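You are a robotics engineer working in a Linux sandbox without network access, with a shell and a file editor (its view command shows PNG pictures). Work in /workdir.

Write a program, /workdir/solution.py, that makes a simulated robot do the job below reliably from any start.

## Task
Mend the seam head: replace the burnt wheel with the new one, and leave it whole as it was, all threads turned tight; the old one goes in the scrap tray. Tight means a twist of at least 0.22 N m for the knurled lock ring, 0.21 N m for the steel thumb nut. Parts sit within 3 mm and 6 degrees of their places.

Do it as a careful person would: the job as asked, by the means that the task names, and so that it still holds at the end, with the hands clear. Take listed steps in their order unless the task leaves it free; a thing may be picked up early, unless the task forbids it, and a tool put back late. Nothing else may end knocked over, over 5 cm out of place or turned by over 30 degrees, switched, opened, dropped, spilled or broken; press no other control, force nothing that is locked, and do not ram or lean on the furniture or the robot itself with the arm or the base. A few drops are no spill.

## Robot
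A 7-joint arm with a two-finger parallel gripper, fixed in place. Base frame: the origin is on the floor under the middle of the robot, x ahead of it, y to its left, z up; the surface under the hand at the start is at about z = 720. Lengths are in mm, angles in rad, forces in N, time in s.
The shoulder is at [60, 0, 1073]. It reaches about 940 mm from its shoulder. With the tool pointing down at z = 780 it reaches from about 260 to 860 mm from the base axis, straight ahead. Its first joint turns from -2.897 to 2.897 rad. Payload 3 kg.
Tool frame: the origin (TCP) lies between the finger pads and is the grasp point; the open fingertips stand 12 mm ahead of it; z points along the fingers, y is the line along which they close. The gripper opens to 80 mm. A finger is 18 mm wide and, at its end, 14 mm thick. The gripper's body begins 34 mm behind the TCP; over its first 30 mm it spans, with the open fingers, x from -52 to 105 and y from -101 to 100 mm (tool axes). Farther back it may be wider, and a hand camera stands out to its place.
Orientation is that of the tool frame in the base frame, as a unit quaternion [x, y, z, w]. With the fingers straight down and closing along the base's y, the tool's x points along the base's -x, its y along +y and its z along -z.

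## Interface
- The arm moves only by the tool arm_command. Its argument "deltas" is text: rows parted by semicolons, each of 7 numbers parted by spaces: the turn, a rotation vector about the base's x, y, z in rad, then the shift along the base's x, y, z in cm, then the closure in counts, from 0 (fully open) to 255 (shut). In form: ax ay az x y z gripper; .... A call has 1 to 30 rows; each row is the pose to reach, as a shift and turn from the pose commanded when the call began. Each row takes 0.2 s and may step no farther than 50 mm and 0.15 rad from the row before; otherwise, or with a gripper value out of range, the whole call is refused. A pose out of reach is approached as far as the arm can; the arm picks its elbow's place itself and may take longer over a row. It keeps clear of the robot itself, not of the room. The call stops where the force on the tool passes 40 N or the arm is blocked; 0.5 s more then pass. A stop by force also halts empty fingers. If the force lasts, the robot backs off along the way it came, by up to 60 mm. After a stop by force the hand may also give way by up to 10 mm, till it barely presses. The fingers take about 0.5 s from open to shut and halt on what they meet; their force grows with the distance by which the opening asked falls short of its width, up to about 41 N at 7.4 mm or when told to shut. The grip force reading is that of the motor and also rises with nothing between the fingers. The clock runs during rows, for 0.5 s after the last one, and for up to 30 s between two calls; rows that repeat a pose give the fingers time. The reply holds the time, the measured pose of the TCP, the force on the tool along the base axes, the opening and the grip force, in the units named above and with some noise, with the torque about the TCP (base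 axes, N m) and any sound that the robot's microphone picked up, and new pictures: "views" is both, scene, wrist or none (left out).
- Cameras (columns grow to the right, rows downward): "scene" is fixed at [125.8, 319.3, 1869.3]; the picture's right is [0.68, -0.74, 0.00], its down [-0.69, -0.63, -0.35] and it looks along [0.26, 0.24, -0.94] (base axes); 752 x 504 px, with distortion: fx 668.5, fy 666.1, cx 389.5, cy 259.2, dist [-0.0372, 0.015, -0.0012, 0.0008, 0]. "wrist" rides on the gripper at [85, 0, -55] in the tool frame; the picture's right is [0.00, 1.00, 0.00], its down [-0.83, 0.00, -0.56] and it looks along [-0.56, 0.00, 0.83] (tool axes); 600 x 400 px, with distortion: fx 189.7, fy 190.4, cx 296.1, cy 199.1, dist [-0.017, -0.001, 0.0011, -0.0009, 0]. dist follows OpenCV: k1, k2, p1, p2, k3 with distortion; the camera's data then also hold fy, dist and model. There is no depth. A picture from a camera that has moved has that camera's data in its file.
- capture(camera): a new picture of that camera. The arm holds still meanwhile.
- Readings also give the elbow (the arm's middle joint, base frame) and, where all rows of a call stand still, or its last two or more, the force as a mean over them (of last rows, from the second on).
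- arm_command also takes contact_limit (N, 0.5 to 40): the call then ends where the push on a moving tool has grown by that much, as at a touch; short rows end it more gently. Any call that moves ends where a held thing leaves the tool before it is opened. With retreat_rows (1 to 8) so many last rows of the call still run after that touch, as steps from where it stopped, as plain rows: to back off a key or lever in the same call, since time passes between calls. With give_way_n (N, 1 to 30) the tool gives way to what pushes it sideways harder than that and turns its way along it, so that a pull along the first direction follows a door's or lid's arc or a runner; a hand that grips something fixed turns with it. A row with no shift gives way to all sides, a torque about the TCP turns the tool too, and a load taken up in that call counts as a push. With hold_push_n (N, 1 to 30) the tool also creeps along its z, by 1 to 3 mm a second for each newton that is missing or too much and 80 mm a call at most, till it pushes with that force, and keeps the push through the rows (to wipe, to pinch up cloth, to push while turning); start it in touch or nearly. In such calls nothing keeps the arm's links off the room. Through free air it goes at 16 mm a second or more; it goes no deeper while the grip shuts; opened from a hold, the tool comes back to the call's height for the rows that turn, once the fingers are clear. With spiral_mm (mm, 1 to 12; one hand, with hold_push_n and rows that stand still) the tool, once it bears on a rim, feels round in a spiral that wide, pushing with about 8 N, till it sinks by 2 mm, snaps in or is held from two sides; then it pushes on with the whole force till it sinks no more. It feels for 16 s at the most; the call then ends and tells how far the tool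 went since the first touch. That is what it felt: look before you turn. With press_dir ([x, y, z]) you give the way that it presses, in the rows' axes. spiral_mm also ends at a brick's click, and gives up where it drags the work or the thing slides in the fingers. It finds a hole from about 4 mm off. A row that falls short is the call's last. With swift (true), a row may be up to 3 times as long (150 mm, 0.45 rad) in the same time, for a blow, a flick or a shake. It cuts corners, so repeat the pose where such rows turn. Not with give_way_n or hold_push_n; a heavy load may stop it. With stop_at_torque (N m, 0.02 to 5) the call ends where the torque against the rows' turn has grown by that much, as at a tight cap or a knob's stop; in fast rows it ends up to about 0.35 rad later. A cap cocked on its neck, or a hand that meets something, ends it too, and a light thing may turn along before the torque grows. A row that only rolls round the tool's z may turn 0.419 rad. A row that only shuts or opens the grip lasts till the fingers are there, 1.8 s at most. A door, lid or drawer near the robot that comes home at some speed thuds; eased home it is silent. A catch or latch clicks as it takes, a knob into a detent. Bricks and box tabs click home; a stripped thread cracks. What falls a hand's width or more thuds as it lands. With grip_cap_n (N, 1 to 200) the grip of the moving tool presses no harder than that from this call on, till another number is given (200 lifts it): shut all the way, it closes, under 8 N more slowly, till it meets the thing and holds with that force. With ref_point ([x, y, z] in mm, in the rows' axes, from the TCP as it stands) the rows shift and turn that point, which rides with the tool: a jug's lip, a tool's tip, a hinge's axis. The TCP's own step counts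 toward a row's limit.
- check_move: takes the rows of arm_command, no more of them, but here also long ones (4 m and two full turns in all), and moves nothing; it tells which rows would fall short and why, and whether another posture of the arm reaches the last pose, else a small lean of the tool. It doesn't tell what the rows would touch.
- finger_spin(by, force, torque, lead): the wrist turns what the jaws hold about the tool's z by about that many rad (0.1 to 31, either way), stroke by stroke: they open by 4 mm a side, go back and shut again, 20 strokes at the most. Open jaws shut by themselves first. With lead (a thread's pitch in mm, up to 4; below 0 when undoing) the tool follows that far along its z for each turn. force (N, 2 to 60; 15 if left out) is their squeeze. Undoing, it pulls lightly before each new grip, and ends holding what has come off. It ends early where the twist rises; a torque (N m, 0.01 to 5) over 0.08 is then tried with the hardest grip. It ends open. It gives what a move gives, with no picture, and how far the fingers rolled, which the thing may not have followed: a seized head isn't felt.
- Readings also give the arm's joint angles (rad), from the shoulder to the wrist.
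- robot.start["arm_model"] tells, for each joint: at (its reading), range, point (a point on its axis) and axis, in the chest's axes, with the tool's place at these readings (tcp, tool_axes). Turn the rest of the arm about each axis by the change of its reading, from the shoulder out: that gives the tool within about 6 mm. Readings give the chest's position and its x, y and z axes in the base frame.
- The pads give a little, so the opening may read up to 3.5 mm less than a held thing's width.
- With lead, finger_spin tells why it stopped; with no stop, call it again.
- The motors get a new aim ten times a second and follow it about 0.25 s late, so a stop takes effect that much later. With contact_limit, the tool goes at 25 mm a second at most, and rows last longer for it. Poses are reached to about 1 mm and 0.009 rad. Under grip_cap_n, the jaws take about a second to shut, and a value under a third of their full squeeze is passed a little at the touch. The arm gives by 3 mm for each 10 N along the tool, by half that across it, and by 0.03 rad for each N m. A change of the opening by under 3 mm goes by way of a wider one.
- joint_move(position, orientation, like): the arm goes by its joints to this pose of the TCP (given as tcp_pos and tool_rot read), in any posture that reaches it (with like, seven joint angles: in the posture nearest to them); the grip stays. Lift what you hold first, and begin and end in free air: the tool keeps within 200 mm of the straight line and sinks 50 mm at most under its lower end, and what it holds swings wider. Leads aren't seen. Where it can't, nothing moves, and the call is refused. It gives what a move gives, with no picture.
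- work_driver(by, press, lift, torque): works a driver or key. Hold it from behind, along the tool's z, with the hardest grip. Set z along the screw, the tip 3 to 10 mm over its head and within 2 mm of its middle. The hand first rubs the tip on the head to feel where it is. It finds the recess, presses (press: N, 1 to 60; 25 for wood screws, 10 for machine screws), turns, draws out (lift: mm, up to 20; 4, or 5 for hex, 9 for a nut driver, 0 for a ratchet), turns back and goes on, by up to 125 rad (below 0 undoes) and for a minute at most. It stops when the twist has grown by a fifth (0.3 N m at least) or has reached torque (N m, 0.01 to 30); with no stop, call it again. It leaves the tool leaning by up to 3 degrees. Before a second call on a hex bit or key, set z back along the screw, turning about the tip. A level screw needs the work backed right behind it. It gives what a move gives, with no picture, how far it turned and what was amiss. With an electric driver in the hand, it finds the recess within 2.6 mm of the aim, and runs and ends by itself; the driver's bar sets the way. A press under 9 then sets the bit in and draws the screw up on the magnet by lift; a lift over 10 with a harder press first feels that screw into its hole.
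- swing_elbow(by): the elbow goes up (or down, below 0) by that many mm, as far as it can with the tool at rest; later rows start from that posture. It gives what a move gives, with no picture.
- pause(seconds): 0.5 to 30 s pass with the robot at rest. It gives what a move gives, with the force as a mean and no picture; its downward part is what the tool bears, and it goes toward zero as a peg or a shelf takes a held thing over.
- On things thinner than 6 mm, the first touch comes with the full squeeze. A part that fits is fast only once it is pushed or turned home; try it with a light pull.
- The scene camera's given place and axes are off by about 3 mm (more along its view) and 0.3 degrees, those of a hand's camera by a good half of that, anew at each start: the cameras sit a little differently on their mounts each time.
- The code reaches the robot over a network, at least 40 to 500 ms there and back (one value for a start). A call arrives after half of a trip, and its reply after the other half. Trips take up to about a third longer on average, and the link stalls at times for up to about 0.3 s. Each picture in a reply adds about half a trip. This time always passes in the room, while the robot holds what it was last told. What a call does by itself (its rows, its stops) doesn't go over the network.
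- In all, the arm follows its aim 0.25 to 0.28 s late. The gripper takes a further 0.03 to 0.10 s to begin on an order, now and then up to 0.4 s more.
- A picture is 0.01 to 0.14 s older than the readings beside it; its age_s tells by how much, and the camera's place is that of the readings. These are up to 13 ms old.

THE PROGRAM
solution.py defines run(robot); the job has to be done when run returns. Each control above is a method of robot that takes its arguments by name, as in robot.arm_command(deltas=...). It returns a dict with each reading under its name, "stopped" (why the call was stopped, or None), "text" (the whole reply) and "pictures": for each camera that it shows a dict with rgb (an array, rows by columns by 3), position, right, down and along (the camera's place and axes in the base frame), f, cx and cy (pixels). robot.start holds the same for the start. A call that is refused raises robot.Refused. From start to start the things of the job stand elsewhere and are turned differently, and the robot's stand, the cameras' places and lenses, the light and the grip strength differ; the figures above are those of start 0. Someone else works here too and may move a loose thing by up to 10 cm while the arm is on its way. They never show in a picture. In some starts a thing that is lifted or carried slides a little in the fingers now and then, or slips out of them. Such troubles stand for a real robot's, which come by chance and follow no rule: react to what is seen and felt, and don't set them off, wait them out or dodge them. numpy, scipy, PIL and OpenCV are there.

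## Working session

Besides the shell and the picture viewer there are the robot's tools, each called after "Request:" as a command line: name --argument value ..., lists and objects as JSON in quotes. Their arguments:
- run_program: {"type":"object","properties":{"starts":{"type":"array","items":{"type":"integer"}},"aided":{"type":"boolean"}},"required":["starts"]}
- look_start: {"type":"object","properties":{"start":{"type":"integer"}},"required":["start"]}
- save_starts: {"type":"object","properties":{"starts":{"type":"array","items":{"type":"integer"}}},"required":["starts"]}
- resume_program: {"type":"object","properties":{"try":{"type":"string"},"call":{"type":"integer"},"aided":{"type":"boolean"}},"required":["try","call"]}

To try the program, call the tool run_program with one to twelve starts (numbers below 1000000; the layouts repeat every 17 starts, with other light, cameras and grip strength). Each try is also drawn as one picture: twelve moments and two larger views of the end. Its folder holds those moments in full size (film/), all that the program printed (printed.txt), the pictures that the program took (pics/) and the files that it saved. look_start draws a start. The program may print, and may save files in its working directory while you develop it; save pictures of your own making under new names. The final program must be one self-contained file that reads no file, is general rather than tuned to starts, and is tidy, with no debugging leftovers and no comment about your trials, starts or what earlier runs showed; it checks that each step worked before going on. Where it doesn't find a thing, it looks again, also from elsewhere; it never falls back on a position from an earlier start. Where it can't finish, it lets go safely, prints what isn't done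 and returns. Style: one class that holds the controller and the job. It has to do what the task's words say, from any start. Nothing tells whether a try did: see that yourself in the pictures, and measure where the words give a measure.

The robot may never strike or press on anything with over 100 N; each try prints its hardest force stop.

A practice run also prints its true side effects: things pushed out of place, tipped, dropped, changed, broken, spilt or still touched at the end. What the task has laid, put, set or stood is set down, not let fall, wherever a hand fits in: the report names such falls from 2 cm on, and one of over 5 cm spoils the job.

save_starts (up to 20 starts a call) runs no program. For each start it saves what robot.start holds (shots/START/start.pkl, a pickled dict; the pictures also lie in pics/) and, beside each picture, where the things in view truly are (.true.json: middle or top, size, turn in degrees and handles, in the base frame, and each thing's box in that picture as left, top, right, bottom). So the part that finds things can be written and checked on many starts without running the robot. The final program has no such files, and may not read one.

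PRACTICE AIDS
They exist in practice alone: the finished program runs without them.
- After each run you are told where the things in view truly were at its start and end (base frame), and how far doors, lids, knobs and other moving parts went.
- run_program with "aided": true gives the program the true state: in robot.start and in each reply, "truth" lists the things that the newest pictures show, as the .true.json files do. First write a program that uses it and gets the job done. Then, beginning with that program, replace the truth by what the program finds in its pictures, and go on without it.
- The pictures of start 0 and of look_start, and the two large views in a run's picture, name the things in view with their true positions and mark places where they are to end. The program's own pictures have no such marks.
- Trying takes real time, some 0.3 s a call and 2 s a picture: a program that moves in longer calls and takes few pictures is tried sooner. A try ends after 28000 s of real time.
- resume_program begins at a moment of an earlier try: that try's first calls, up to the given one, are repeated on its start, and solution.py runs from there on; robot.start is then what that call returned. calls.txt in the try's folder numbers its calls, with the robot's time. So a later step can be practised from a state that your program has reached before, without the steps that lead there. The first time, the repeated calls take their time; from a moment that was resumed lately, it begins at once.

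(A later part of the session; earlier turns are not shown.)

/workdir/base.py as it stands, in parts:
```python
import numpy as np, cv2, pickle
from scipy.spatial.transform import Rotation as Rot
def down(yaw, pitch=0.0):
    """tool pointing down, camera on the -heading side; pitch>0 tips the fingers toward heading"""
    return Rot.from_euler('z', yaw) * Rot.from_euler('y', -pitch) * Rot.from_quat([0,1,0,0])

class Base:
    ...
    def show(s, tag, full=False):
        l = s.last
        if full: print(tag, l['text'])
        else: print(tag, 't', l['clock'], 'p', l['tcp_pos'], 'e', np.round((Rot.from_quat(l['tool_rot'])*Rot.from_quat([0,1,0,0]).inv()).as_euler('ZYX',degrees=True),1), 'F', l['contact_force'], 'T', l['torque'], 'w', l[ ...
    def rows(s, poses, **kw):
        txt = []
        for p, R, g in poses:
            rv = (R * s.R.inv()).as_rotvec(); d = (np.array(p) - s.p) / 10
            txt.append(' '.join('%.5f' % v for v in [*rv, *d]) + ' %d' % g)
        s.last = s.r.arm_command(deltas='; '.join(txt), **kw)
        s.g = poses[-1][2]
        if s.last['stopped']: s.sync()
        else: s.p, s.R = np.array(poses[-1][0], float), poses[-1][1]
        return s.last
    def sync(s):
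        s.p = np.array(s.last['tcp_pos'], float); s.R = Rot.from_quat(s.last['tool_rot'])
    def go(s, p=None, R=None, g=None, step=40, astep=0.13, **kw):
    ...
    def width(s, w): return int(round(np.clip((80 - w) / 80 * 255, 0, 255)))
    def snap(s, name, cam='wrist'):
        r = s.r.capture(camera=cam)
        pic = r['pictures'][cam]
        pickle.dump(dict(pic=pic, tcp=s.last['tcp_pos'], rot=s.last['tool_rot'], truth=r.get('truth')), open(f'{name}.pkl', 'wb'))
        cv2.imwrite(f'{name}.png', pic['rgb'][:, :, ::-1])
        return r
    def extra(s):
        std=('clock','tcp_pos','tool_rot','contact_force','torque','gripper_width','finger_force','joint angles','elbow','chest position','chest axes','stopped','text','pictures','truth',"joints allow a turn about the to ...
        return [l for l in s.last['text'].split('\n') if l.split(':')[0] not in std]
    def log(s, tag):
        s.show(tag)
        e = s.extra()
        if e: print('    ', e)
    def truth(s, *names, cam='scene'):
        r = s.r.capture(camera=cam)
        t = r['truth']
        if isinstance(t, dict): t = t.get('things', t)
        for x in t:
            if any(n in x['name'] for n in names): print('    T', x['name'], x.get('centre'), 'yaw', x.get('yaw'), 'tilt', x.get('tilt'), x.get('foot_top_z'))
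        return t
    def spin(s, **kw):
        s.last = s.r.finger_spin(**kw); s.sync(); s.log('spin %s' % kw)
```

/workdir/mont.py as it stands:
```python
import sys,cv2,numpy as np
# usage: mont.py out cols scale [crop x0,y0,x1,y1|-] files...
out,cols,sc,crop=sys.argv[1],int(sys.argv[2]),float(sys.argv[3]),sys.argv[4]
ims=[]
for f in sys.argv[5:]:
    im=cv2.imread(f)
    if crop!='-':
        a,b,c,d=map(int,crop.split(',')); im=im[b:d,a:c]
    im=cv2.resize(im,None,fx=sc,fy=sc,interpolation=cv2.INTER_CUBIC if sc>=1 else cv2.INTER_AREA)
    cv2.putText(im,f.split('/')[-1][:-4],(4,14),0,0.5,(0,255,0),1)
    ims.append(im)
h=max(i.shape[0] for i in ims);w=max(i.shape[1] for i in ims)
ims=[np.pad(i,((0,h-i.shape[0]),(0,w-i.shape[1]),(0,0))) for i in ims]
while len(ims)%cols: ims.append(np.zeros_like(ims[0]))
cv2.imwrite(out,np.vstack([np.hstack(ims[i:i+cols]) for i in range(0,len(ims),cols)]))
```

Request:
run_program --starts '[7]' --aided true

```text
start 7: the program ran to its end; ended at 197 s after 19 calls; force stops 0; side effects: none; picture: runs/003_start7/film.png
truly, at the start (base frame, mm): new wheel middle [651.0, 264.0, 731.0], turned 147.0 degrees; clamp flange middle [700.0, 50.0, 808.0], turned -90.0 degrees; fibre washer middle [700.0, 50.0, 818.0], turned -90.0 degrees; water swivel middle [700.0, 50.0, 854.0], turned -90.0 degrees; bearing bridge middle [700.0, 50.0, 873.0], turned -90.0 degrees; knurled lock ring middle [700.0, 50.0, 831.0], turned -90.0 degrees; steel thumb nut middle [700.0, 135.0, 888.0], turned -90.0 degrees; steel thumb nut middle [700.0, -35.0, 888.0], turned -90.0 degrees; burnt wheel middle [700.0, 50.0, 791.0], turned -90.0 degrees; scrap tray top [606.0, -218.0, 724.0], turned -63.0 degrees
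truly, at the end (base frame, mm): new wheel middle [651.0, 264.0, 731.0], turned 147.0 degrees; clamp flange middle [700.0, 50.0, 808.0], turned -90.0 degrees; fibre washer middle [700.0, 50.0, 818.0], turned -90.0 degrees; water swivel middle [700.0, 50.0, 854.0], turned -90.0 degrees; bearing bridge middle [700.0, 50.0, 873.0], turned -90.0 degrees; knurled lock ring middle [700.0, 50.0, 831.0], turned -90.0 degrees; steel thumb nut middle [700.0, 135.0, 895.0], turned -95.0 degrees; steel thumb nut middle [700.0, -35.0, 888.0], turned -90.0 degrees; burnt wheel middle [700.0, 50.0, 791.0], turned -90.0 degrees; scrap tray top [606.0, -218.0, 724.0], turned -63.0 degrees; leaflet middle [954.0, 173.0, 853.0], turned -95.0 degrees; scrap tray middle [606.0, -218.0, 732.0], turned -63.0 degrees
3] w 49.9 ff 0.1 stop None
at t 5.6 p [701.0, 135.8, 895.6] e [0. 0. 0.] F [-0.5, 0.2, -1.0] T [0.01, -0.01, 0.03] w 49.9 ff 0.1 stop None
grip t 6.6 p [701.0, 135.0, 895.6] e [-0.1 -0.  -0.1] F [-0.9, -2.3, 0.4] T [0.03, -0.1, -0.04] w 29.4 ff 38.8 stop None
     ['mean force: [-0.6, -1.16, 0.06]']
grip t 7.3 p [701.0, 135.0, 895.6] e [ 0.   0.  -0.1] F [-0.4, -2.7, 0.9] T [-0.05, 0.07, -0.01] w 29.4 ff 39.0 stop None
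     ['mean force: [-0.58, -2.74, 0.26]']
    T steel thumb nut [700.0, -35.0, 888.0] yaw -90.0 tilt 0 [879.0, 897.0]
spin {'by': -6.28, 'force': 40, 'lead': -1.5} t 32.9 p [700.2, 134.9, 896.5] e [ 1.799e+02 -1.000e-01 -2.000e-01] F [0.5, 0.2, 0.4] T [0.04, 0.01, -0.02] w 45.4 ff 0.0 stop None
     ['mean force: [0.06, 0.0, -0.02]', 'fingers rolled: -6.283', 'strokes: 3']
    T steel thumb nut [700.0, -35.0, 888.0] yaw -90.0 tilt 0 [879.0, 897.0]
spin {'by': -6.28, 'force': 40, 'lead': -1.5} t 65.1 p [699.9, 135.0, 897.6] e [ 1.799e+02 -5.000e-01  1.000e-01] F [0.6, -0.2, 0.1] T [0.01, -0.02, 0.03] w 45.4 ff 0.1 stop None
     ['mean force: [-0.42, 0.11, -0.1]', 'fingers rolled: -6.283', 'strokes: 3']
    T steel thumb nut [700.0, -35.0, 888.0] yaw -90.0 tilt 0 [879.0, 897.0]
spin {'by': -6.28, 'force': 40, 'lead': -1.5} t 98.0 p [700.0, 134.9, 898.6] e [179.7  -0.9   0.7] F [0.0, -0.2, -0.8] T [0.01, 0.01, -0.02] w 45.4 ff 0.1 stop None
     ['mean force: [-0.11, 0.02, 0.17]', 'fingers rolled: -6.283', 'strokes: 3']
    T steel thumb nut [700.0, -35.0, 888.0] yaw -90.0 tilt 0 [879.0, 897.0]
spin {'by': -6.28, 'force': 40, 'lead': -1.5} t 131.1 p [700.1, 135.0, 900.3] e [179.9  -1.1   1.1] F [0.5, -0.3, -0.1] T [-0.01, 0.02, 0.01] w 45.1 ff 0.1 stop None
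     ['mean force: [0.0, 0.21, 0.07]', 'fingers rolled: -6.283', 'strokes: 3']
    T steel thumb nut [700.0, -35.0, 888.0] yaw -90.0 tilt 0 [879.0, 897.0]
spin {'by': -6.28, 'force': 40, 'lead': -1.5} t 164.3 p [700.5, 135.2, 901.3] e [180.   -0.9   1.4] F [0.4, 0.0, 1.0] T [0.01, -0.03, -0.01] w 45.4 ff 0.0 stop None
     ['mean force: [-0.07, -0.09, 0.04]', 'fingers rolled: -6.283', 'strokes: 3']
    T steel thumb nut [700.0, -35.0, 888.0] yaw -90.0 tilt 0 [879.0, 897.0]
spin {'by': -6.28, 'force': 40, 'lead': -1.5} t 196.8 p [700.2, 135.3, 903.2] e [179.9  -1.    1.4] F [0.7, -0.1, -0.1] T [-0.04, 0.01, 0.01] w 45.4 ff 0.1 stop None
     ['mean force: [0.21, -0.01, 0.05]', 'fingers rolled: -6.283', 'strokes: 3']
    T steel thumb nut [700.0, -35.0, 888.0] yaw -90.0 tilt 0 [879.0, 897.0]
```

```bash
cd /workdir; cat runs/003_start7/calls.txt | tail -4; sed -i 's/^import numpy as np, cv2, pickle/import numpy as np, cv2, pickle\nnp.set_printoptions(suppress=True, precision=2, linewidth=200)/' base.py
cat > exp2.py <<'EOF'
def run(robot):
    b = Base(robot)
    b.show('s',True)
    for i in range(6):
        b.spin(by=-6.28, force=20, lead=-1.25)
        print(b.last['joint angles'])
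        if b.last['finger_force']>5: break
    b.snap('n1')
    b.go(b.p+[0,0,30], g=255, step=5); b.log('up')
    b.snap('n2')
    b.go([700,135,940], down(1.5)); b.go([700,135,940], down(0)); b.log('up'); b.snap('n3')
    b.truth('nut',cam='wrist')
    b.go([500,135,940]); b.go([500,135,750]); b.go([500,135,730],contact_limit=4); b.log('down')
    b.go(g=b.width(50)); b.go([500,135,940]); b.go([700,-35,940],down(0)); b.go([700,-35,895]); b.log('at')
    for i in range(4):
        b.spin(by=-31, force=40, lead=-1.25)
        print(b.last['joint angles'])
        if b.last['finger_force']>5: break
EOF
cat base.py exp2.py > solution.py
```

```text
16 164.3 s capture
17 196.8 s finger_spin
18 196.8 s capture
19 196.9 s capture
```

Request:
resume_program --try "runs/003_start7" --call 17 --aided true

```text
start 7: the program ran to its end; ended at 558 s after 20 calls; force stops 0; side effects: bridge nut is still touched; picture: runs/004_start7/film.png
truly, at the start (base frame, mm): new wheel middle [651.0, 264.0, 731.0], turned 147.0 degrees; clamp flange middle [700.0, 50.0, 808.0], turned -90.0 degrees; fibre washer middle [700.0, 50.0, 818.0], turned -90.0 degrees; water swivel middle [700.0, 50.0, 854.0], turned -90.0 degrees; bearing bridge middle [700.0, 50.0, 873.0], turned -90.0 degrees; knurled lock ring middle [700.0, 50.0, 831.0], turned -90.0 degrees; steel thumb nut middle [700.0, 135.0, 888.0], turned -90.0 degrees; steel thumb nut middle [700.0, -35.0, 888.0], turned -90.0 degrees; burnt wheel middle [700.0, 50.0, 791.0], turned -90.0 degrees; scrap tray top [606.0, -218.0, 724.0], turned -63.0 degrees
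truly, at the end (base frame, mm): new wheel middle [651.0, 264.0, 731.0], turned 147.0 degrees; clamp flange middle [700.0, 50.0, 808.0], turned -90.0 degrees; fibre washer middle [700.0, 50.0, 818.0], turned -90.0 degrees; water swivel middle [700.0, 50.0, 854.0], turned -90.0 degrees; bearing bridge middle [700.0, 50.0, 873.0], turned -90.0 degrees; knurled lock ring middle [700.0, 50.0, 831.0], turned -90.0 degrees; steel thumb nut middle [499.0, 134.0, 729.0], turned -67.0 degrees; steel thumb nut middle [700.0, -35.0, 901.0], turned -60.0 degrees; burnt wheel middle [700.0, 50.0, 791.0], turned -90.0 degrees; scrap tray top [606.0, -218.0, 724.0], turned -63.0 degrees; scrap tray middle [606.0, -218.0, 732.0], turned -63.0 degrees; leaflet middle [954.0, 173.0, 853.0], turned -95.0 degrees
27, 0.553, 0.382, 1.77, -0.283, 0.89, -1.7]
spin {'by': -6.28, 'force': 20, 'lead': -1.25} t 297.8 p [699.7, 136.1, 906.7] e [116.1   0.9   1.6] F [-0.7, 1.0, -0.3] T [0.0, -0.01, 0.01] w 45.7 ff 0.0 stop None
     ['mean force: [0.01, -0.05, 0.04]', 'fingers rolled: -6.283', 'strokes: 7']
[-0.113, 0.55, 0.37, 1.768, -0.274, 0.897, -1.642]
spin {'by': -6.28, 'force': 20, 'lead': -1.25} t 336.7 p [701.2, 136.6, 912.8] e [-135.4   -2.4    0.1] F [0.3, 1.2, -0.5] T [0.01, 0.02, 0.01] w 27.6 ff 19.1 stop it has come off its thread and is still held
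     ['fingers rolled: -5.096', 'strokes: 6']
[-0.38, 0.642, 0.695, 1.733, -0.508, 0.986, -3.4]
up t 338.6 p [700.8, 136.0, 943.0] e [-135.4   -2.4    0.1] F [0.6, -0.7, -0.3] T [0.0, 0.02, -0.01] w 27.3 ff 37.2 stop None
up t 346.1 p [699.9, 134.1, 940.6] e [0.2 0.  0. ] F [-0.1, -0.2, -0.5] T [0.05, -0.01, 0.0] w 27.3 ff 38.2 stop None
    T steel thumb nut [700.0, 134.0, 929.0] yaw -67.0 tilt 2 [919.0, 939.0]
    T steel thumb nut [700.0, -35.0, 888.0] yaw -90.0 tilt 0 [879.0, 897.0]
down t 350.9 p [498.8, 133.4, 740.9] e [0.3 0.1 0. ] F [0.6, -0.6, -0.2] T [-0.02, -0.01, -0.01] w 27.3 ff 38.3 stop stopped in row 1: the force on the tool changed by as much as was asked; the commanded pose now lies on the row's line, as far along as the tool got
     ["stopped in row 1: the force on the tool changed by as much as was asked; the commanded pose now lies on the row's line, as far along as the tool got"]
at t 357.9 p [701.0, -34.1, 895.5] e [-0.1 -0.2  0. ] F [-0.6, -0.4, 0.3] T [-0.02, 0.0, 0.02] w 50.3 ff 0.1 stop None
spin {'by': -31, 'force': 40, 'lead': -1.25} t 424.9 p [699.8, -35.0, 898.8] e [-140.1   -0.1   -0. ] F [-0.7, 0.6, -0.8] T [-0.01, -0.02, -0.02] w 45.3 ff 0.1 stop None
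     ['mean force: [-0.05, -0.03, -0.02]', 'fingers rolled: -16.406', 'strokes: 6']
[-0.648, 0.595, 0.658, 1.838, -0.466, 0.869, -3.602]
spin {'by': -31, 'force': 40, 'lead': -1.25} t 498.7 p [700.1, -35.1, 902.5] e [-138.9    0.     0.6] F [1.0, 0.3, -0.1] T [0.0, 0.01, 0.0] w 45.3 ff 0.1 stop None
     ['mean force: [0.0, -0.29, 0.07]', 'fingers rolled: -15.708', 'strokes: 6']
[-0.641, 0.581, 0.649, 1.845, -0.463, 0.862, -3.622]
spin {'by': -31, 'force': 40, 'lead': -1.25} t 558.0 p [699.4, -35.1, 910.2] e [-148.7    0.3    0.2] F [1.0, 1.2, -0.3] T [0.02, -0.03, -0.01] w 29.1 ff 38.6 stop it has come off its thread and is still held
     ['fingers rolled: -12.392', 'strokes: 5']
[-0.623, 0.557, 0.628, 1.848, -0.421, 0.866, -3.478]
```

```bash
cd /workdir; cat runs/004_start7/calls.txt | tail -4; 
cat > exp2.py <<'EOF'
def run(robot):
    b = Base(robot)
    b.go(b.p+[0,0,30], g=255, step=5); b.log('up')
    b.go([700,-35,940], down(-1.3)); b.go([700,-35,940], down(0))
    b.go([500,75,940]); b.go([500,75,750]); b.go([500,75,730],contact_limit=4); b.log('down')
    b.go(g=b.width(50)); b.go([500,75,940]); b.go([700,50,940],down(0)); b.snap('nonuts')
    b.go([700,50,880],step=15); b.log('at')
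    b.go(g=255); b.log('grip')
    b.go([700,50,920],step=4); b.log('lift'); b.snap('bridge_held')
    b.go([420,50,920]); b.go([420,50,745]); b.go([420,50,725],contact_limit=4); b.log('down')
    b.go(g=b.width(60)); b.go([420,50,790]); b.snap('bridge_table'); b.go([420,50,940]); b.go([700,50,940],down(0)); b.snap('nobridge')
    b.go([620,50,900], down(0,0.7),0); b.log('side'); b.snap('side1')
    b.go([700,50,940], down(0,0),0); 
    b.go([700,50,940], down(np.pi/2,0),0); b.snap('y90'); b.snap('y90s','scene')
EOF
cat base.py exp2.py > solution.py
```

```text
34 357.9 s arm_command
35 424.9 s finger_spin
36 498.7 s finger_spin
37 558.0 s finger_spin
```

Request:
resume_program --try "runs/004_start7" --call 37 --aided true

```text
start 7: the program ran to its end; ended at 592 s after 29 calls; force stops 0; side effects: none; picture: runs/005_start7/film.png
truly, at the start (base frame, mm): new wheel middle [651.0, 264.0, 731.0], turned 147.0 degrees; clamp flange middle [700.0, 50.0, 808.0], turned -90.0 degrees; fibre washer middle [700.0, 50.0, 818.0], turned -90.0 degrees; water swivel middle [700.0, 50.0, 854.0], turned -90.0 degrees; bearing bridge middle [700.0, 50.0, 873.0], turned -90.0 degrees; knurled lock ring middle [700.0, 50.0, 831.0], turned -90.0 degrees; steel thumb nut middle [700.0, 135.0, 888.0], turned -90.0 degrees; steel thumb nut middle [700.0, -35.0, 888.0], turned -90.0 degrees; burnt wheel middle [700.0, 50.0, 791.0], turned -90.0 degrees; scrap tray top [606.0, -218.0, 724.0], turned -63.0 degrees
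truly, at the end (base frame, mm): new wheel middle [651.0, 264.0, 731.0], turned 147.0 degrees; clamp flange middle [700.0, 50.0, 808.0], turned -90.0 degrees; water swivel middle [700.0, 50.0, 854.0], turned -90.0 degrees; bearing bridge middle [700.0, 50.0, 873.0], turned -90.0 degrees; knurled lock ring middle [700.0, 50.0, 831.0], turned -90.0 degrees; steel thumb nut middle [499.0, 134.0, 729.0], turned -67.0 degrees; steel thumb nut middle [500.0, 75.0, 729.0], turned -26.0 degrees; burnt wheel middle [700.0, 50.0, 791.0], turned -90.0 degrees; scrap tray top [606.0, -218.0, 724.0], turned -63.0 degrees
up t 559.8 p [700.2, -35.5, 940.1] e [-148.7    0.3    0.2] F [0.6, -0.7, -0.9] T [-0.02, 0.01, -0.02] w 29.2 ff 39.4 stop None
down t 568.7 p [499.7, 74.4, 738.1] e [-114.9    0.1    0.3] F [0.0, -0.8, 0.9] T [-0.02, 0.05, -0.03] w 29.2 ff 38.4 stop stopped in row 1: the force on the tool changed by as much as was asked; the commanded pose now lies on the row's line, as far along as the tool got
     ["stopped in row 1: the force on the tool changed by as much as was asked; the commanded pose now lies on the row's line, as far along as the tool got"]
at t 574.5 p [537.9, 72.3, 881.0] e [-93.1  -0.1   0.1] F [0.3, 0.9, -0.4] T [0.03, -0.01, 0.0] w 50.4 ff 0.1 stop None
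grip t 575.8 p [537.9, 72.4, 880.9] e [-93.1  -0.2   0.2] F [0.2, 0.2, 0.7] T [0.02, -0.02, -0.01] w 0.0 ff 30.4 stop None
     ['mean force: [0.01, 0.17, -0.17]']
lift t 578.5 p [538.0, 71.1, 920.0] e [-93.1  -0.2   0.2] F [0.1, 0.2, 0.6] T [0.0, 0.01, -0.02] w 0.0 ff 30.4 stop None
down t 581.8 p [375.2, 71.3, 918.4] e [-92.6  -0.1   0.1] F [0.3, -0.6, -0.4] T [0.01, -0.02, 0.0] w 0.0 ff 30.6 stop None
     ["out of reach, approached as far as the arm can: row 1 (row 1: the arm would meet the robot's body; short by 19.0 mm and 0.0 rad)"]
side t 589.2 p [504.0, 70.2, 1093.6] e [-92.2   2.2  39.8] F [0.0, -0.1, 0.1] T [0.02, 0.02, -0.01] w 80.0 ff 0.0 stop None
```

```bash
cd /workdir; d=runs/005_start7; python3 mont.py pics/m.png 3 2 150,40,450,340 $d/{nonuts,bridge_held,bridge_table,nobridge,side1,y90}.png
```

```text
(no output)
```

View /workdir/pics/m.png

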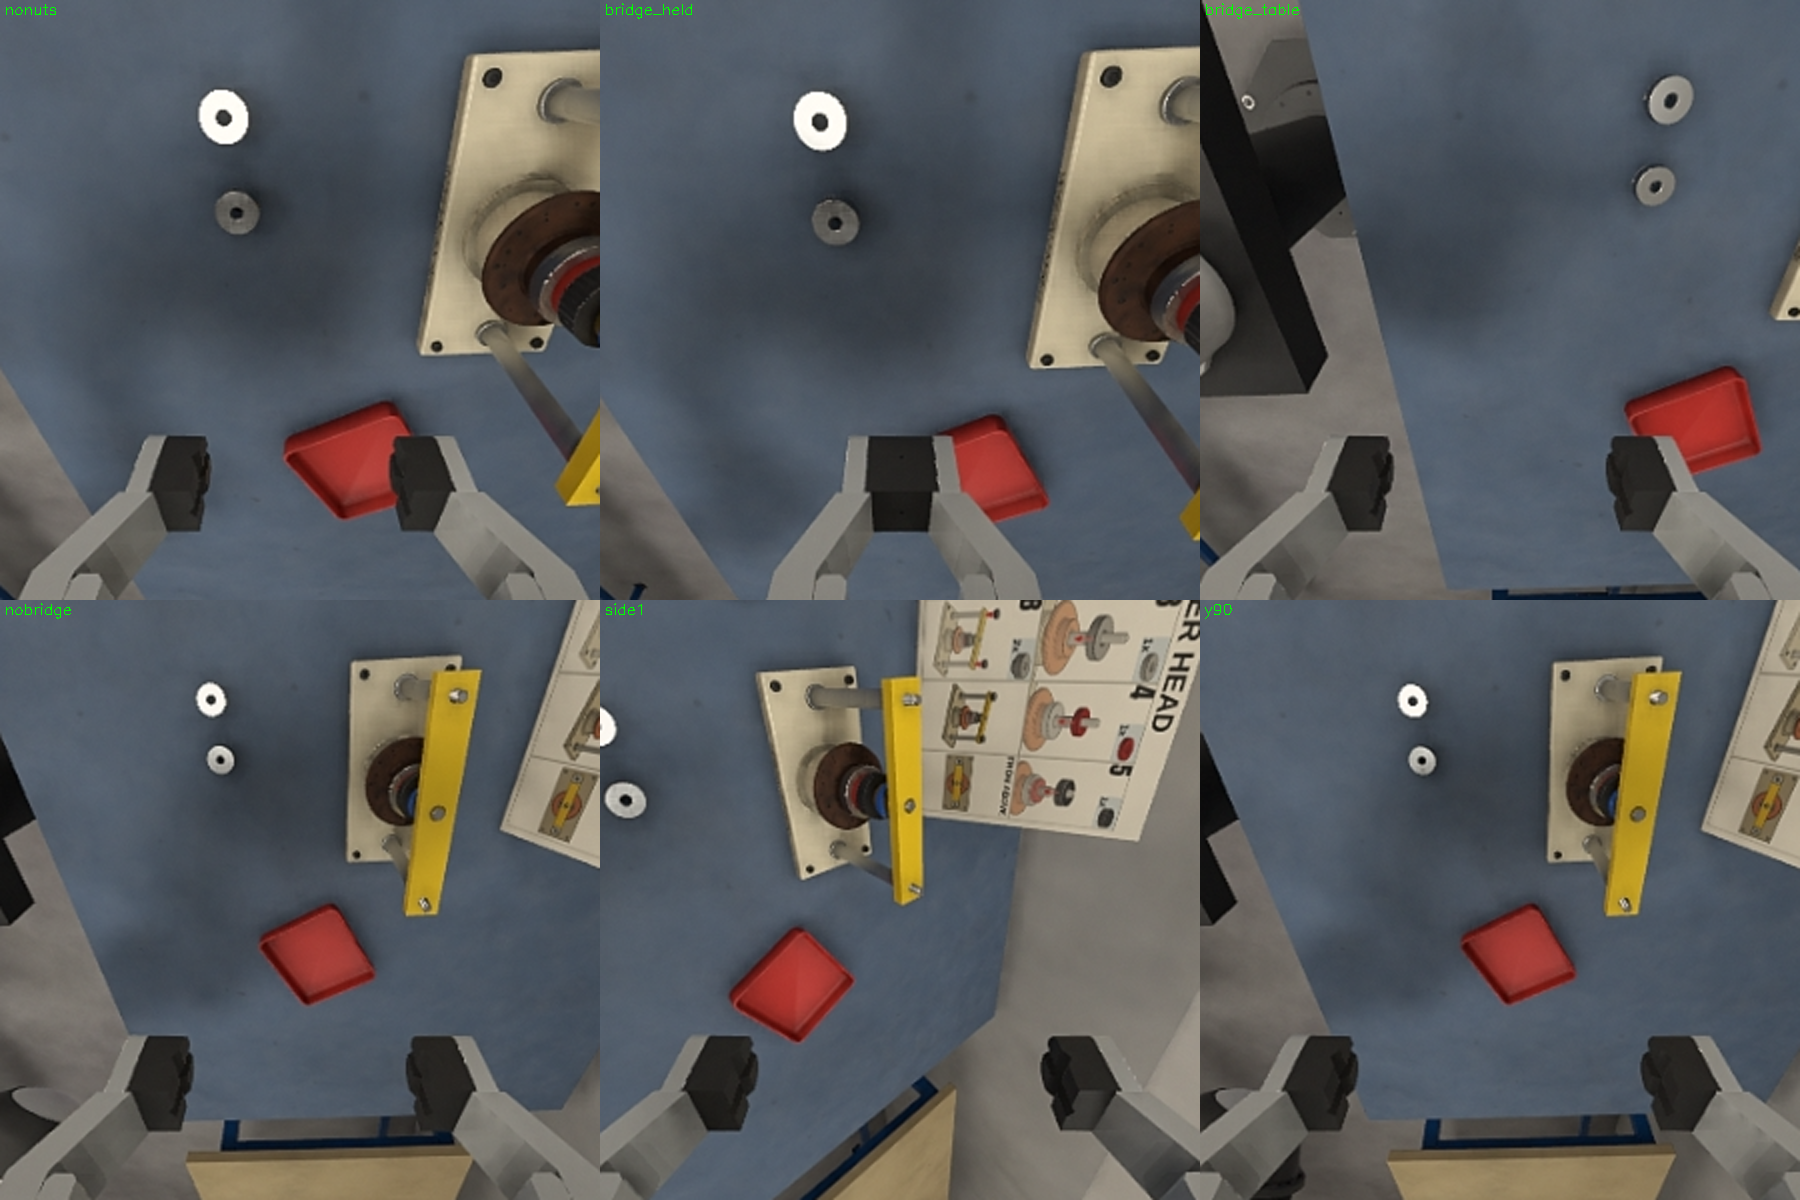

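```bash
cd /workdir; python3 - <<'EOF'
s=open('base.py').read()
s=s.replace("        if s.last['stopped']: s.sync()\n","        if 'out of reach' in s.last['text']: s.last['stopped'] = s.last['stopped'] or 'short'; print('SHORT', s.extra())\n        if s.last['stopped']: s.sync()\n")
open('base.py','w').write(s)
EOF
cat > exp2.py <<'EOF'
def run(robot):
    b = Base(robot)
    Y=np.pi/2
    b.go(b.p+[0,0,30], g=255, step=5); b.log('up')
    b.go([700,-35,940], down(Y))
    b.go([500,75,940]); b.go([500,75,750]); b.go([500,75,730],contact_limit=4); b.log('down')
    b.go(g=b.width(50)); b.go([500,75,940]); b.go([700,50,940],down(Y)); b.snap('nonuts')
    b.go([700,50,880],step=15); b.log('at')
    b.go(g=255); b.log('grip')
    b.go([700,50,920],step=4); b.log('lift'); b.snap('bridge_held')
    b.go([420,50,920]); b.go([420,50,745]); b.go([420,50,725],contact_limit=4); b.log('down')
    b.go(g=b.width(60)); b.go([420,50,790]); b.snap('bridge_table'); b.go([420,50,940]); b.go([700,50,940],down(0)); b.snap('nobridge')
    b.go([620,50,900], down(0,0.7),0); b.log('side'); b.snap('side1')
    b.go([700,50,940], down(0,0),0); 
    b.go([700,50,940], down(np.pi/2,0),0); b.snap('y90'); b.snap('y90s','scene')
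    b.go([700,50,880]); b.go([700,50,858],contact_limit=3); b.log('at swivel')
    b.go(g=255); b.log('grip')
    b.go([700,50,920],step=4); b.log('lift'); b.snap('sw_held')
    b.go([500,0,920]); b.go([500,0,750]); b.go([500,0,725],contact_limit=4); b.log('down')
    b.go(g=0); b.go([500,0,940]); b.go([700,50,920],down(0)); b.snap('nosw')
    b.go([650,50,900], down(0,0.7),0); b.log('side'); b.snap('side2')
    b.go([700,50,940], down(0,0),0); 
    b.go([700,50,940], down(np.pi/2,0),0); b.go([700,50,880]); b.go([700,50,800],contact_limit=3); b.log('probe'); b.snap('probe')
    b.go([700,50,940])
EOF
cat base.py exp2.py > solution.py
```

```text
(no output)
```

Request:
resume_program --try "runs/004_start7" --call 37 --aided true

```text
start 7: the program ran to its end; ended at 632 s after 48 calls; force stops 0; side effects: none; picture: runs/006_start7/film.png
truly, at the start (base frame, mm): new wheel middle [651.0, 264.0, 731.0], turned 147.0 degrees; clamp flange middle [700.0, 50.0, 808.0], turned -90.0 degrees; fibre washer middle [700.0, 50.0, 818.0], turned -90.0 degrees; water swivel middle [700.0, 50.0, 854.0], turned -90.0 degrees; bearing bridge middle [700.0, 50.0, 873.0], turned -90.0 degrees; knurled lock ring middle [700.0, 50.0, 831.0], turned -90.0 degrees; steel thumb nut middle [700.0, 135.0, 888.0], turned -90.0 degrees; steel thumb nut middle [700.0, -35.0, 888.0], turned -90.0 degrees; burnt wheel middle [700.0, 50.0, 791.0], turned -90.0 degrees; scrap tray top [606.0, -218.0, 724.0], turned -63.0 degrees
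truly, at the end (base frame, mm): new wheel middle [651.0, 264.0, 731.0], turned 147.0 degrees; clamp flange middle [700.0, 50.0, 808.0], turned -90.0 degrees; fibre washer middle [700.0, 50.0, 818.0], turned -90.0 degrees; water swivel middle [498.0, 2.0, 732.0], turned -90.0 degrees; bearing bridge middle [422.0, 50.0, 726.0], turned -90.0 degrees; knurled lock ring middle [700.0, 50.0, 831.0], turned -90.0 degrees; steel thumb nut middle [499.0, 134.0, 729.0], turned -67.0 degrees; steel thumb nut middle [500.0, 75.0, 729.0], turned 179.0 degrees; burnt wheel middle [700.0, 50.0, 791.0], turned -90.0 degrees; scrap tray top [606.0, -218.0, 724.0], turned -63.0 degrees; leaflet middle [954.0, 173.0, 853.0], turned -95.0 degrees; scrap tray middle [606.0, -218.0, 732.0], turned -63.0 degrees
g as the tool got
     ["stopped in row 1: the force on the tool changed by as much as was asked; the commanded pose now lies on the row's line, as far along as the tool got"]
at t 575.0 p [701.2, 50.4, 880.3] e [90.2  0.   0. ] F [-0.5, 0.5, 0.5] T [-0.06, 0.02, -0.03] w 50.2 ff 0.0 stop None
grip t 576.0 p [700.6, 50.3, 880.0] e [90.2 -0.   0.2] F [-3.1, 0.8, 0.0] T [0.01, 0.04, -0.02] w 29.8 ff 38.9 stop None
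     ['mean force: [-1.32, 0.12, 0.27]']
lift t 578.6 p [700.1, 49.4, 921.1] e [90.2  0.   0. ] F [-0.4, 0.7, -2.0] T [0.0, 0.03, 0.0] w 29.8 ff 39.1 stop None
down t 584.4 p [422.2, 50.5, 733.1] e [90.2  0.   0. ] F [0.6, 0.1, -1.5] T [0.01, 0.05, 0.0] w 29.7 ff 38.6 stop stopped in row 1: the force on the tool changed by as much as was asked; the commanded pose now lies on the row's line, as far along as the tool got
     ["stopped in row 1: the force on the tool changed by as much as was asked; the commanded pose now lies on the row's line, as far along as the tool got"]
side t 594.6 p [618.3, 48.6, 900.5] e [ -0.2 -40.    0.3] F [0.6, 0.2, 0.2] T [-0.03, 0.01, -0.02] w 80.0 ff 0.1 stop None
at swivel t 602.9 p [696.8, 48.3, 857.2] e [89.8  0.2 -0.2] F [0.4, -0.6, -0.2] T [0.0, -0.02, 0.0] w 80.0 ff 0.0 stop None
grip t 604.0 p [699.7, 48.0, 857.7] e [89.8  0.2 -0.3] F [5.9, -1.0, -0.1] T [0.0, 0.04, -0.02] w 33.7 ff 39.0 stop None
     ['mean force: [4.52, -0.3, 0.28]']
lift t 607.8 p [697.9, 48.8, 919.8] e [89.8  0.2 -0.2] F [-0.2, -0.2, -1.2] T [0.02, -0.03, 0.01] w 33.7 ff 38.5 stop None
down t 613.2 p [497.6, -0.6, 734.9] e [90.  -0.2  0. ] F [-0.4, -0.4, 0.1] T [0.02, 0.03, 0.02] w 33.7 ff 38.7 stop stopped in row 1: the force on the tool changed by as much as was asked; the commanded pose now lies on the row's line, as far along as the tool got
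     ["stopped in row 1: the force on the tool changed by as much as was asked; the commanded pose now lies on the row's line, as far along as the tool got"]
side t 622.1 p [649.5, 49.5, 898.4] e [ -0.1 -40.2   0.1] F [0.1, -0.1, -0.3] T [-0.02, -0.01, -0.03] w 80.1 ff 0.0 stop None
probe t 630.4 p [700.7, 48.4, 847.9] e [90.2  0.1 -0.2] F [-0.3, -0.4, 2.0] T [0.0, -0.04, 0.01] w 80.1 ff 0.1 stop stopped in row 1: the force on the tool changed by as much as was asked; the commanded pose now lies on the row's line, as far along as the tool got
     ["stopped in row 1: the force on the tool changed by as much as was asked; the commanded pose now lies on the row's line, as far along as the tool got"]
```

```bash
cd /workdir; d=runs/006_start7; python3 mont.py pics/m.png 3 2 150,40,450,340 $d/{bridge_held,bridge_table,nobridge,side1,y90,sw_held,nosw,side2,probe}.png
```

```text
(no output)
```

View /workdir/pics/m.png

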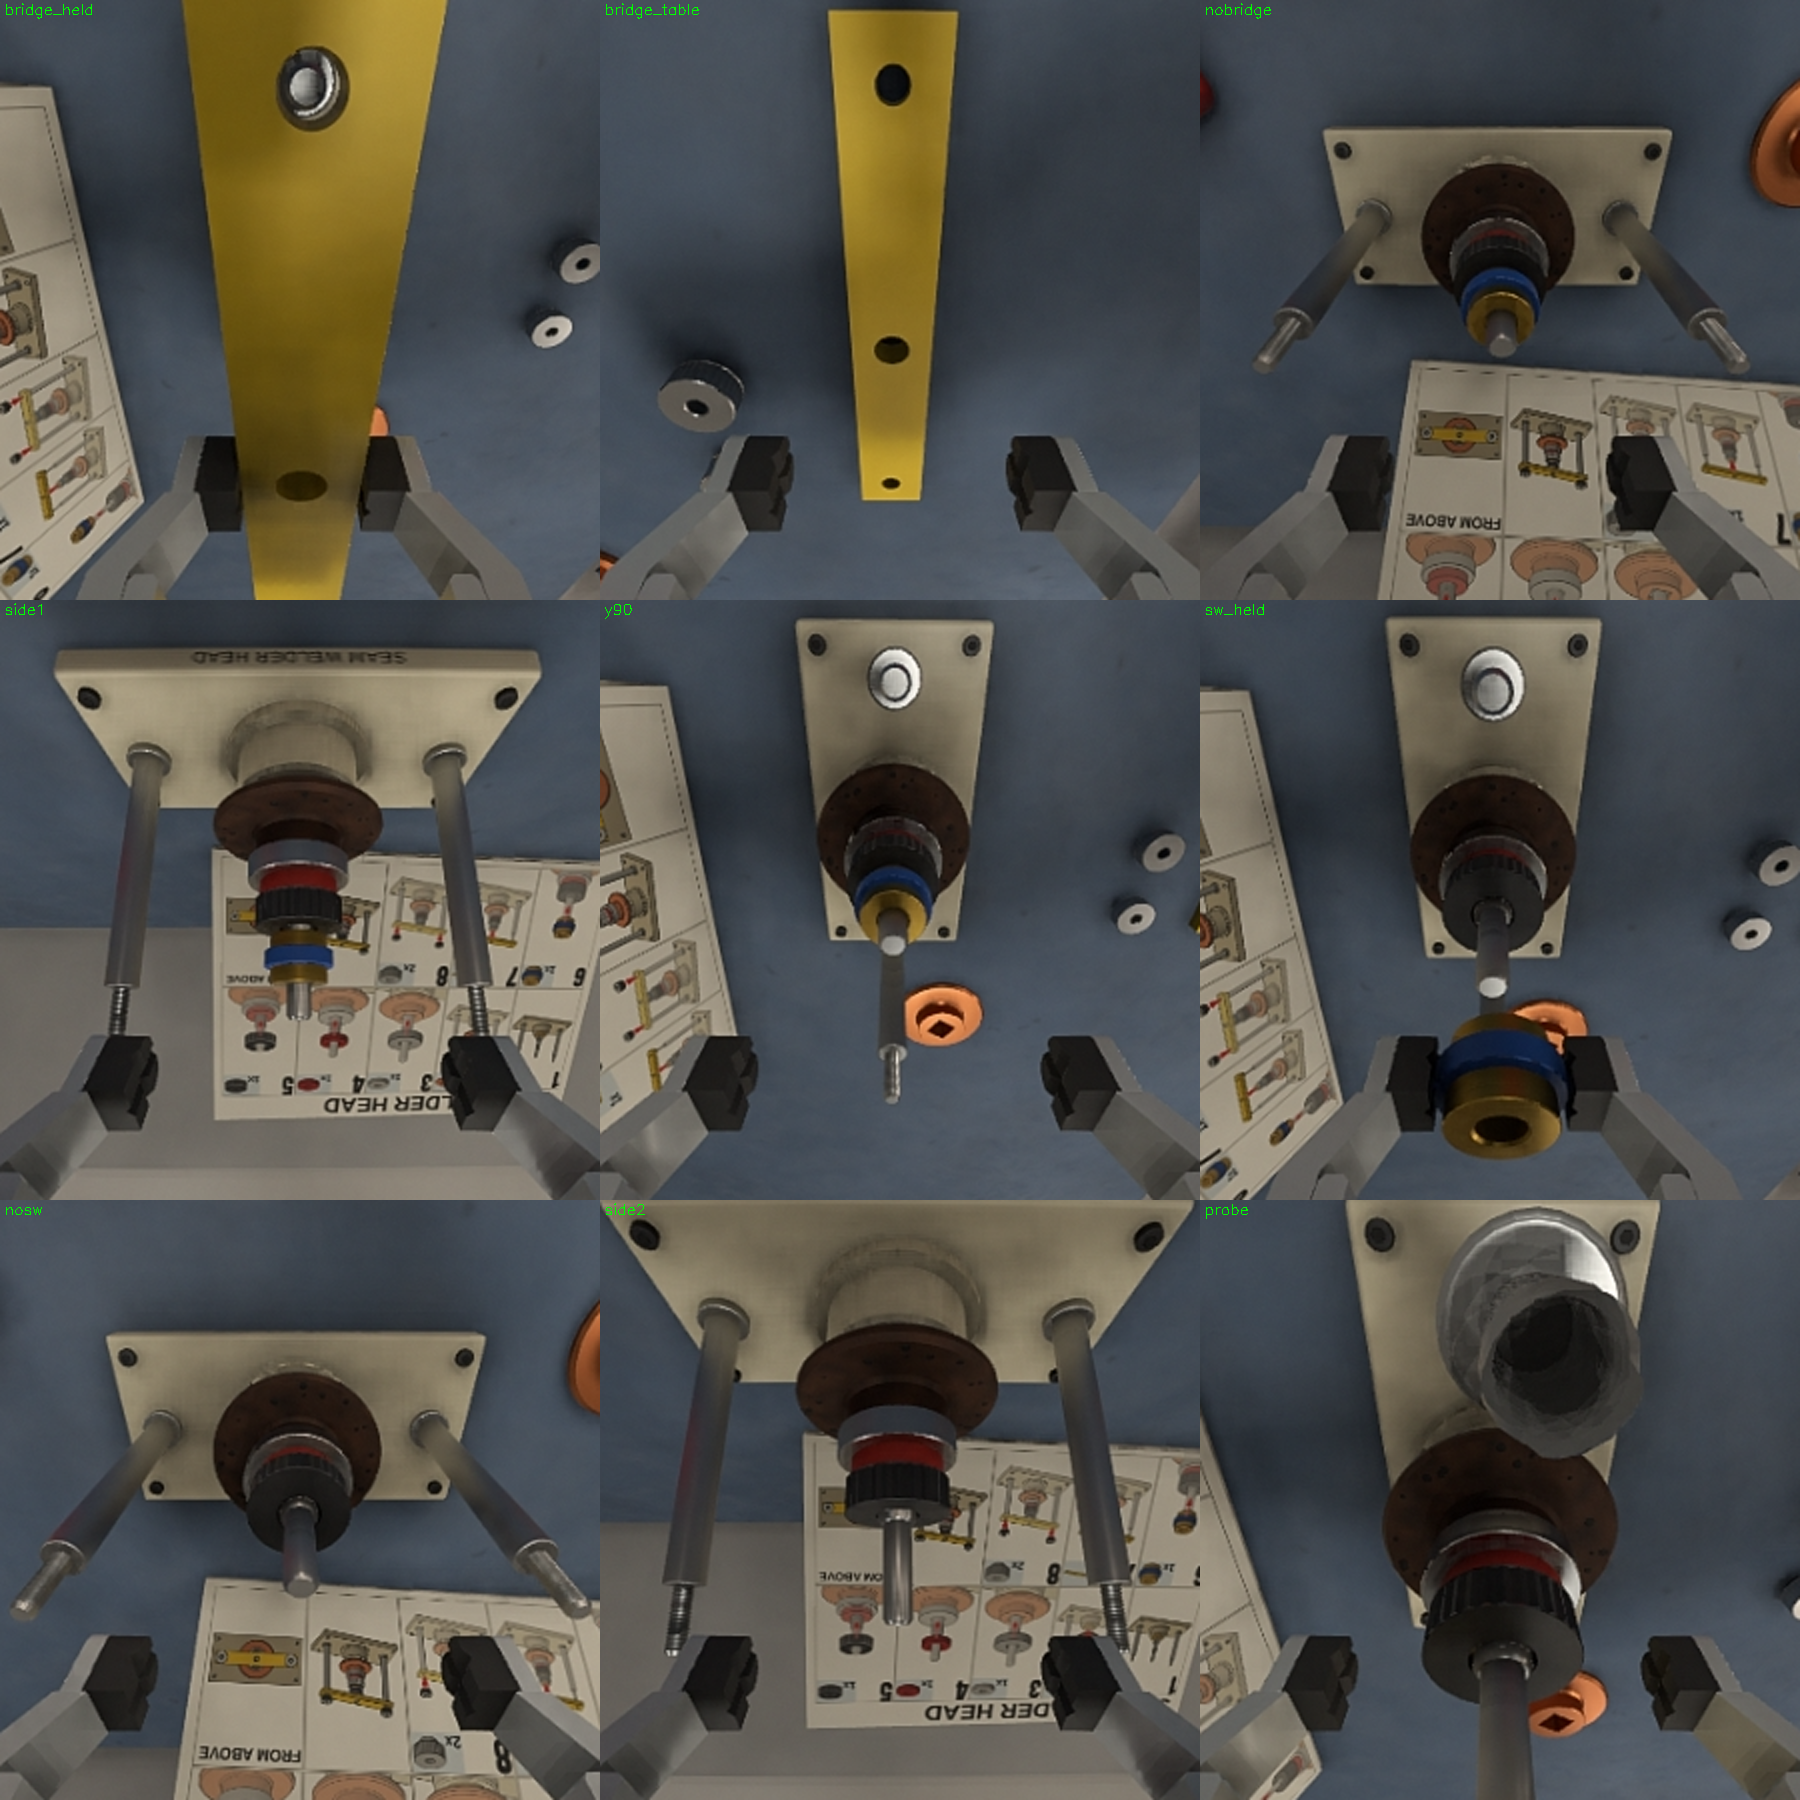

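```bash
cd /workdir; tail -3 runs/006_start7/calls.txt; cat >> base.py <<'EOF'
    def meas(s): return np.array(s.last['tcp_pos'], float), Rot.from_quat(s.last['tool_rot'])
    def fine(s, p, R=None, n=3, tol=0.25, **kw):
        R = s.R if R is None else R
        p = np.array(p, float)
        s.go(p, R, **kw)
        for i in range(n):
            mp, mR = s.meas()
            if np.linalg.norm(mp - p) < tol and (mR * R.inv()).magnitude() < 0.004: break
            s.sync(); s.go(p, R)
EOF
cat > exp2.py <<'EOF'
def run(robot):
    b = Base(robot)
    R=down(np.pi/4)
    b.fine([700,50,900],R)
    # accuracy study
    for d in ([5,0,0],[0,0,0],[0,0,0],[0.3,0,0],[0.6,0,0],[0.9,0,0],[1.2,0,0],[0.6,0,0],[0,0,0],[0,0.3,0],[0,0.6,0],[0,0.9,0],[0,1.2,0],[0,0.6,0],[0,0,0],[0,0,20],[0,0,0],[0,0,-20],[0,0,0]):
        b.go(np.array([700,50,900])+d); print(d, b.meas()[0]-[700,50,900]-d, b.last['tool_rot'])
    X=R.apply([1,0,0])
    for sg in (1,-1):
        z=853
        for x in (0,10,14,17,20,22,24,26,28,31):
            p=np.array([700,50,z])-sg*x*X
            b.fine(p,R,n=1)
            b.go([p[0],p[1],806],contact_limit=2)
            mp,mR=b.meas()
            print('x',sg*x,'tip in tool',mR.inv().apply(np.array([700,50,882])-mp),b.last['contact_force'],b.last['torque'],bool(b.last['stopped']))
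            st=b.last['stopped']
            z=mp[2]+4
            b.go([p[0],p[1],z])
            if not st: break
        b.go([p[0],p[1],855])
    b.fine([700,50,852],down(np.pi/4),g=b.width(56))
    b.fine([700,50,848.4]); b.log('at')
    b.go(g=255); b.log('grip'); b.snap('grip')
    b.truth('ring',cam='wrist')
    for k in range(5):
        b.go(R=down(np.pi/4+0.05*(k+1))); b.log('turn'); b.truth('ring',cam='wrist')
    b.go(R=down(np.pi/4+0.5)); b.log('turn'); b.truth('ring',cam='wrist')
EOF
cat base.py exp2.py > solution.py
```

```text
83 630.4 s arm_command
84 630.4 s capture
85 631.6 s arm_command
```

Request:
resume_program --try "runs/006_start7" --call 85 --aided true

```text
start 7: the program ran to its end; ended at 731 s after 120 calls; force stops 2, the hardest at 40 N; side effects: lock ring is still touched; picture: runs/007_start7/film.png
truly, at the start (base frame, mm): new wheel middle [651.0, 264.0, 731.0], turned 147.0 degrees; clamp flange middle [700.0, 50.0, 808.0], turned -90.0 degrees; fibre washer middle [700.0, 50.0, 818.0], turned -90.0 degrees; water swivel middle [700.0, 50.0, 854.0], turned -90.0 degrees; bearing bridge middle [700.0, 50.0, 873.0], turned -90.0 degrees; knurled lock ring middle [700.0, 50.0, 831.0], turned -90.0 degrees; steel thumb nut middle [700.0, 135.0, 888.0], turned -90.0 degrees; steel thumb nut middle [700.0, -35.0, 888.0], turned -90.0 degrees; burnt wheel middle [700.0, 50.0, 791.0], turned -90.0 degrees; scrap tray top [606.0, -218.0, 724.0], turned -63.0 degrees
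truly, at the end (base frame, mm): new wheel middle [651.0, 264.0, 731.0], turned 147.0 degrees; clamp flange middle [700.0, 50.0, 808.0], turned -90.0 degrees; fibre washer middle [700.0, 50.0, 818.0], turned -90.0 degrees; water swivel middle [498.0, 2.0, 732.0], turned -90.0 degrees; bearing bridge middle [422.0, 50.0, 726.0], turned -90.0 degrees; knurled lock ring middle [700.0, 50.0, 831.0], turned -85.0 degrees; steel thumb nut middle [499.0, 134.0, 729.0], turned -67.0 degrees; steel thumb nut middle [500.0, 75.0, 729.0], turned 179.0 degrees; burnt wheel middle [700.0, 50.0, 791.0], turned -90.0 degrees; scrap tray top [606.0, -218.0, 724.0], turned -63.0 degrees; leaflet middle [954.0, 173.0, 853.0], turned -95.0 degrees; scrap tray middle [606.0, -218.0, 732.0], turned -63.0 degrees
31 tip in tool [-30.52  -0.66 -44.98] [-0.7, -0.4, 1.4] [0.02, -0.04, 0.0] True
at t 723.2 p [699.6, 50.4, 848.5] e [45.  -0.   0.1] F [0.5, -0.2, 0.0] T [0.0, 0.0, 0.0] w 56.1 ff 0.1 stop None
     ['stops so far: 2, the hardest at 40 N']
grip t 724.7 p [700.0, 49.9, 848.6] e [45.  0.  0.] F [0.2, -2.3, 0.8] T [-0.06, 0.0, 0.01] w 43.2 ff 38.7 stop None
     ['mean force: [-0.06, -2.23, 0.06]', 'stops so far: 2, the hardest at 40 N']
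    T bearing bridge [422.0, 50.0, 726.0] yaw -90.0 tilt 0 [720.0, 732.0]
    T knurled lock ring [700.0, 50.0, 831.0] yaw -90.0 tilt 0 [823.0, 838.0]
turn t 725.6 p [699.8, 49.9, 848.6] e [47.8  0.   0. ] F [0.2, 0.0, -0.2] T [-0.02, 0.03, 0.0] w 43.1 ff 38.3 stop None
     ['stops so far: 2, the hardest at 40 N']
    T bearing bridge [422.0, 50.0, 726.0] yaw -90.0 tilt 0 [720.0, 732.0]
    T knurled lock ring [700.0, 50.0, 831.0] yaw -90.0 tilt 0 [823.0, 838.0]
turn t 726.5 p [699.8, 49.8, 848.6] e [51.2  0.1  0. ] F [0.0, -1.3, 0.0] T [0.0, -0.02, 0.14] w 42.9 ff 38.5 stop None
     ['stops so far: 2, the hardest at 40 N']
    T bearing bridge [422.0, 50.0, 726.0] yaw -90.0 tilt 0 [720.0, 732.0]
    T knurled lock ring [700.0, 50.0, 831.0] yaw -90.0 tilt 0 [823.0, 838.0]
turn t 727.4 p [699.8, 49.7, 848.5] e [53.7  0.1  0.1] F [-1.0, -1.7, 3.2] T [-0.02, -0.01, 0.12] w 42.7 ff 37.2 stop None
     ['stops so far: 2, the hardest at 40 N']
    T bearing bridge [422.0, 50.0, 726.0] yaw -90.0 tilt 0 [720.0, 732.0]
    T knurled lock ring [700.0, 50.0, 831.0] yaw -90.0 tilt 0 [823.0, 838.0]
turn t 728.2 p [699.3, 48.9, 848.5] e [57.   0.2 -0. ] F [-1.9, -1.7, 3.0] T [-0.01, 0.04, 0.14] w 42.4 ff 35.3 stop None
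     ['stops so far: 2, the hardest at 40 N']
    T bearing bridge [422.0, 50.0, 726.0] yaw -90.0 tilt 0 [720.0, 732.0]
    T knurled lock ring [700.0, 50.0, 831.0] yaw -90.0 tilt 0 [823.0, 838.0]
turn t 729.1 p [699.4, 49.1, 848.5] e [59.5  0.3 -0.1] F [0.4, -2.6, 0.2] T [-0.02, 0.01, 0.37] w 41.5 ff 33.6 stop None
     ['stops so far: 2, the hardest at 40 N']
    T bearing bridge [422.0, 50.0, 726.0] yaw -90.0 tilt 0 [720.0, 732.0]
    T knurled lock ring [700.0, 50.0, 831.0] yaw -90.0 tilt 0 [823.0, 838.0]
turn t 730.7 p [700.0, 49.7, 848.2] e [72.9  0.1  0.1] F [0.6, -0.1, 0.0] T [-0.04, 0.05, -0.35] w 40.2 ff 37.0 stop None
     ['stops so far: 2, the hardest at 40 N']
    T bearing bridge [422.0, 50.0, 726.0] yaw -90.0 tilt 0 [720.0, 732.0]
    T knurled lock ring [700.0, 50.0, 831.0] yaw -85.0 tilt 0 [823.0, 838.0]
```

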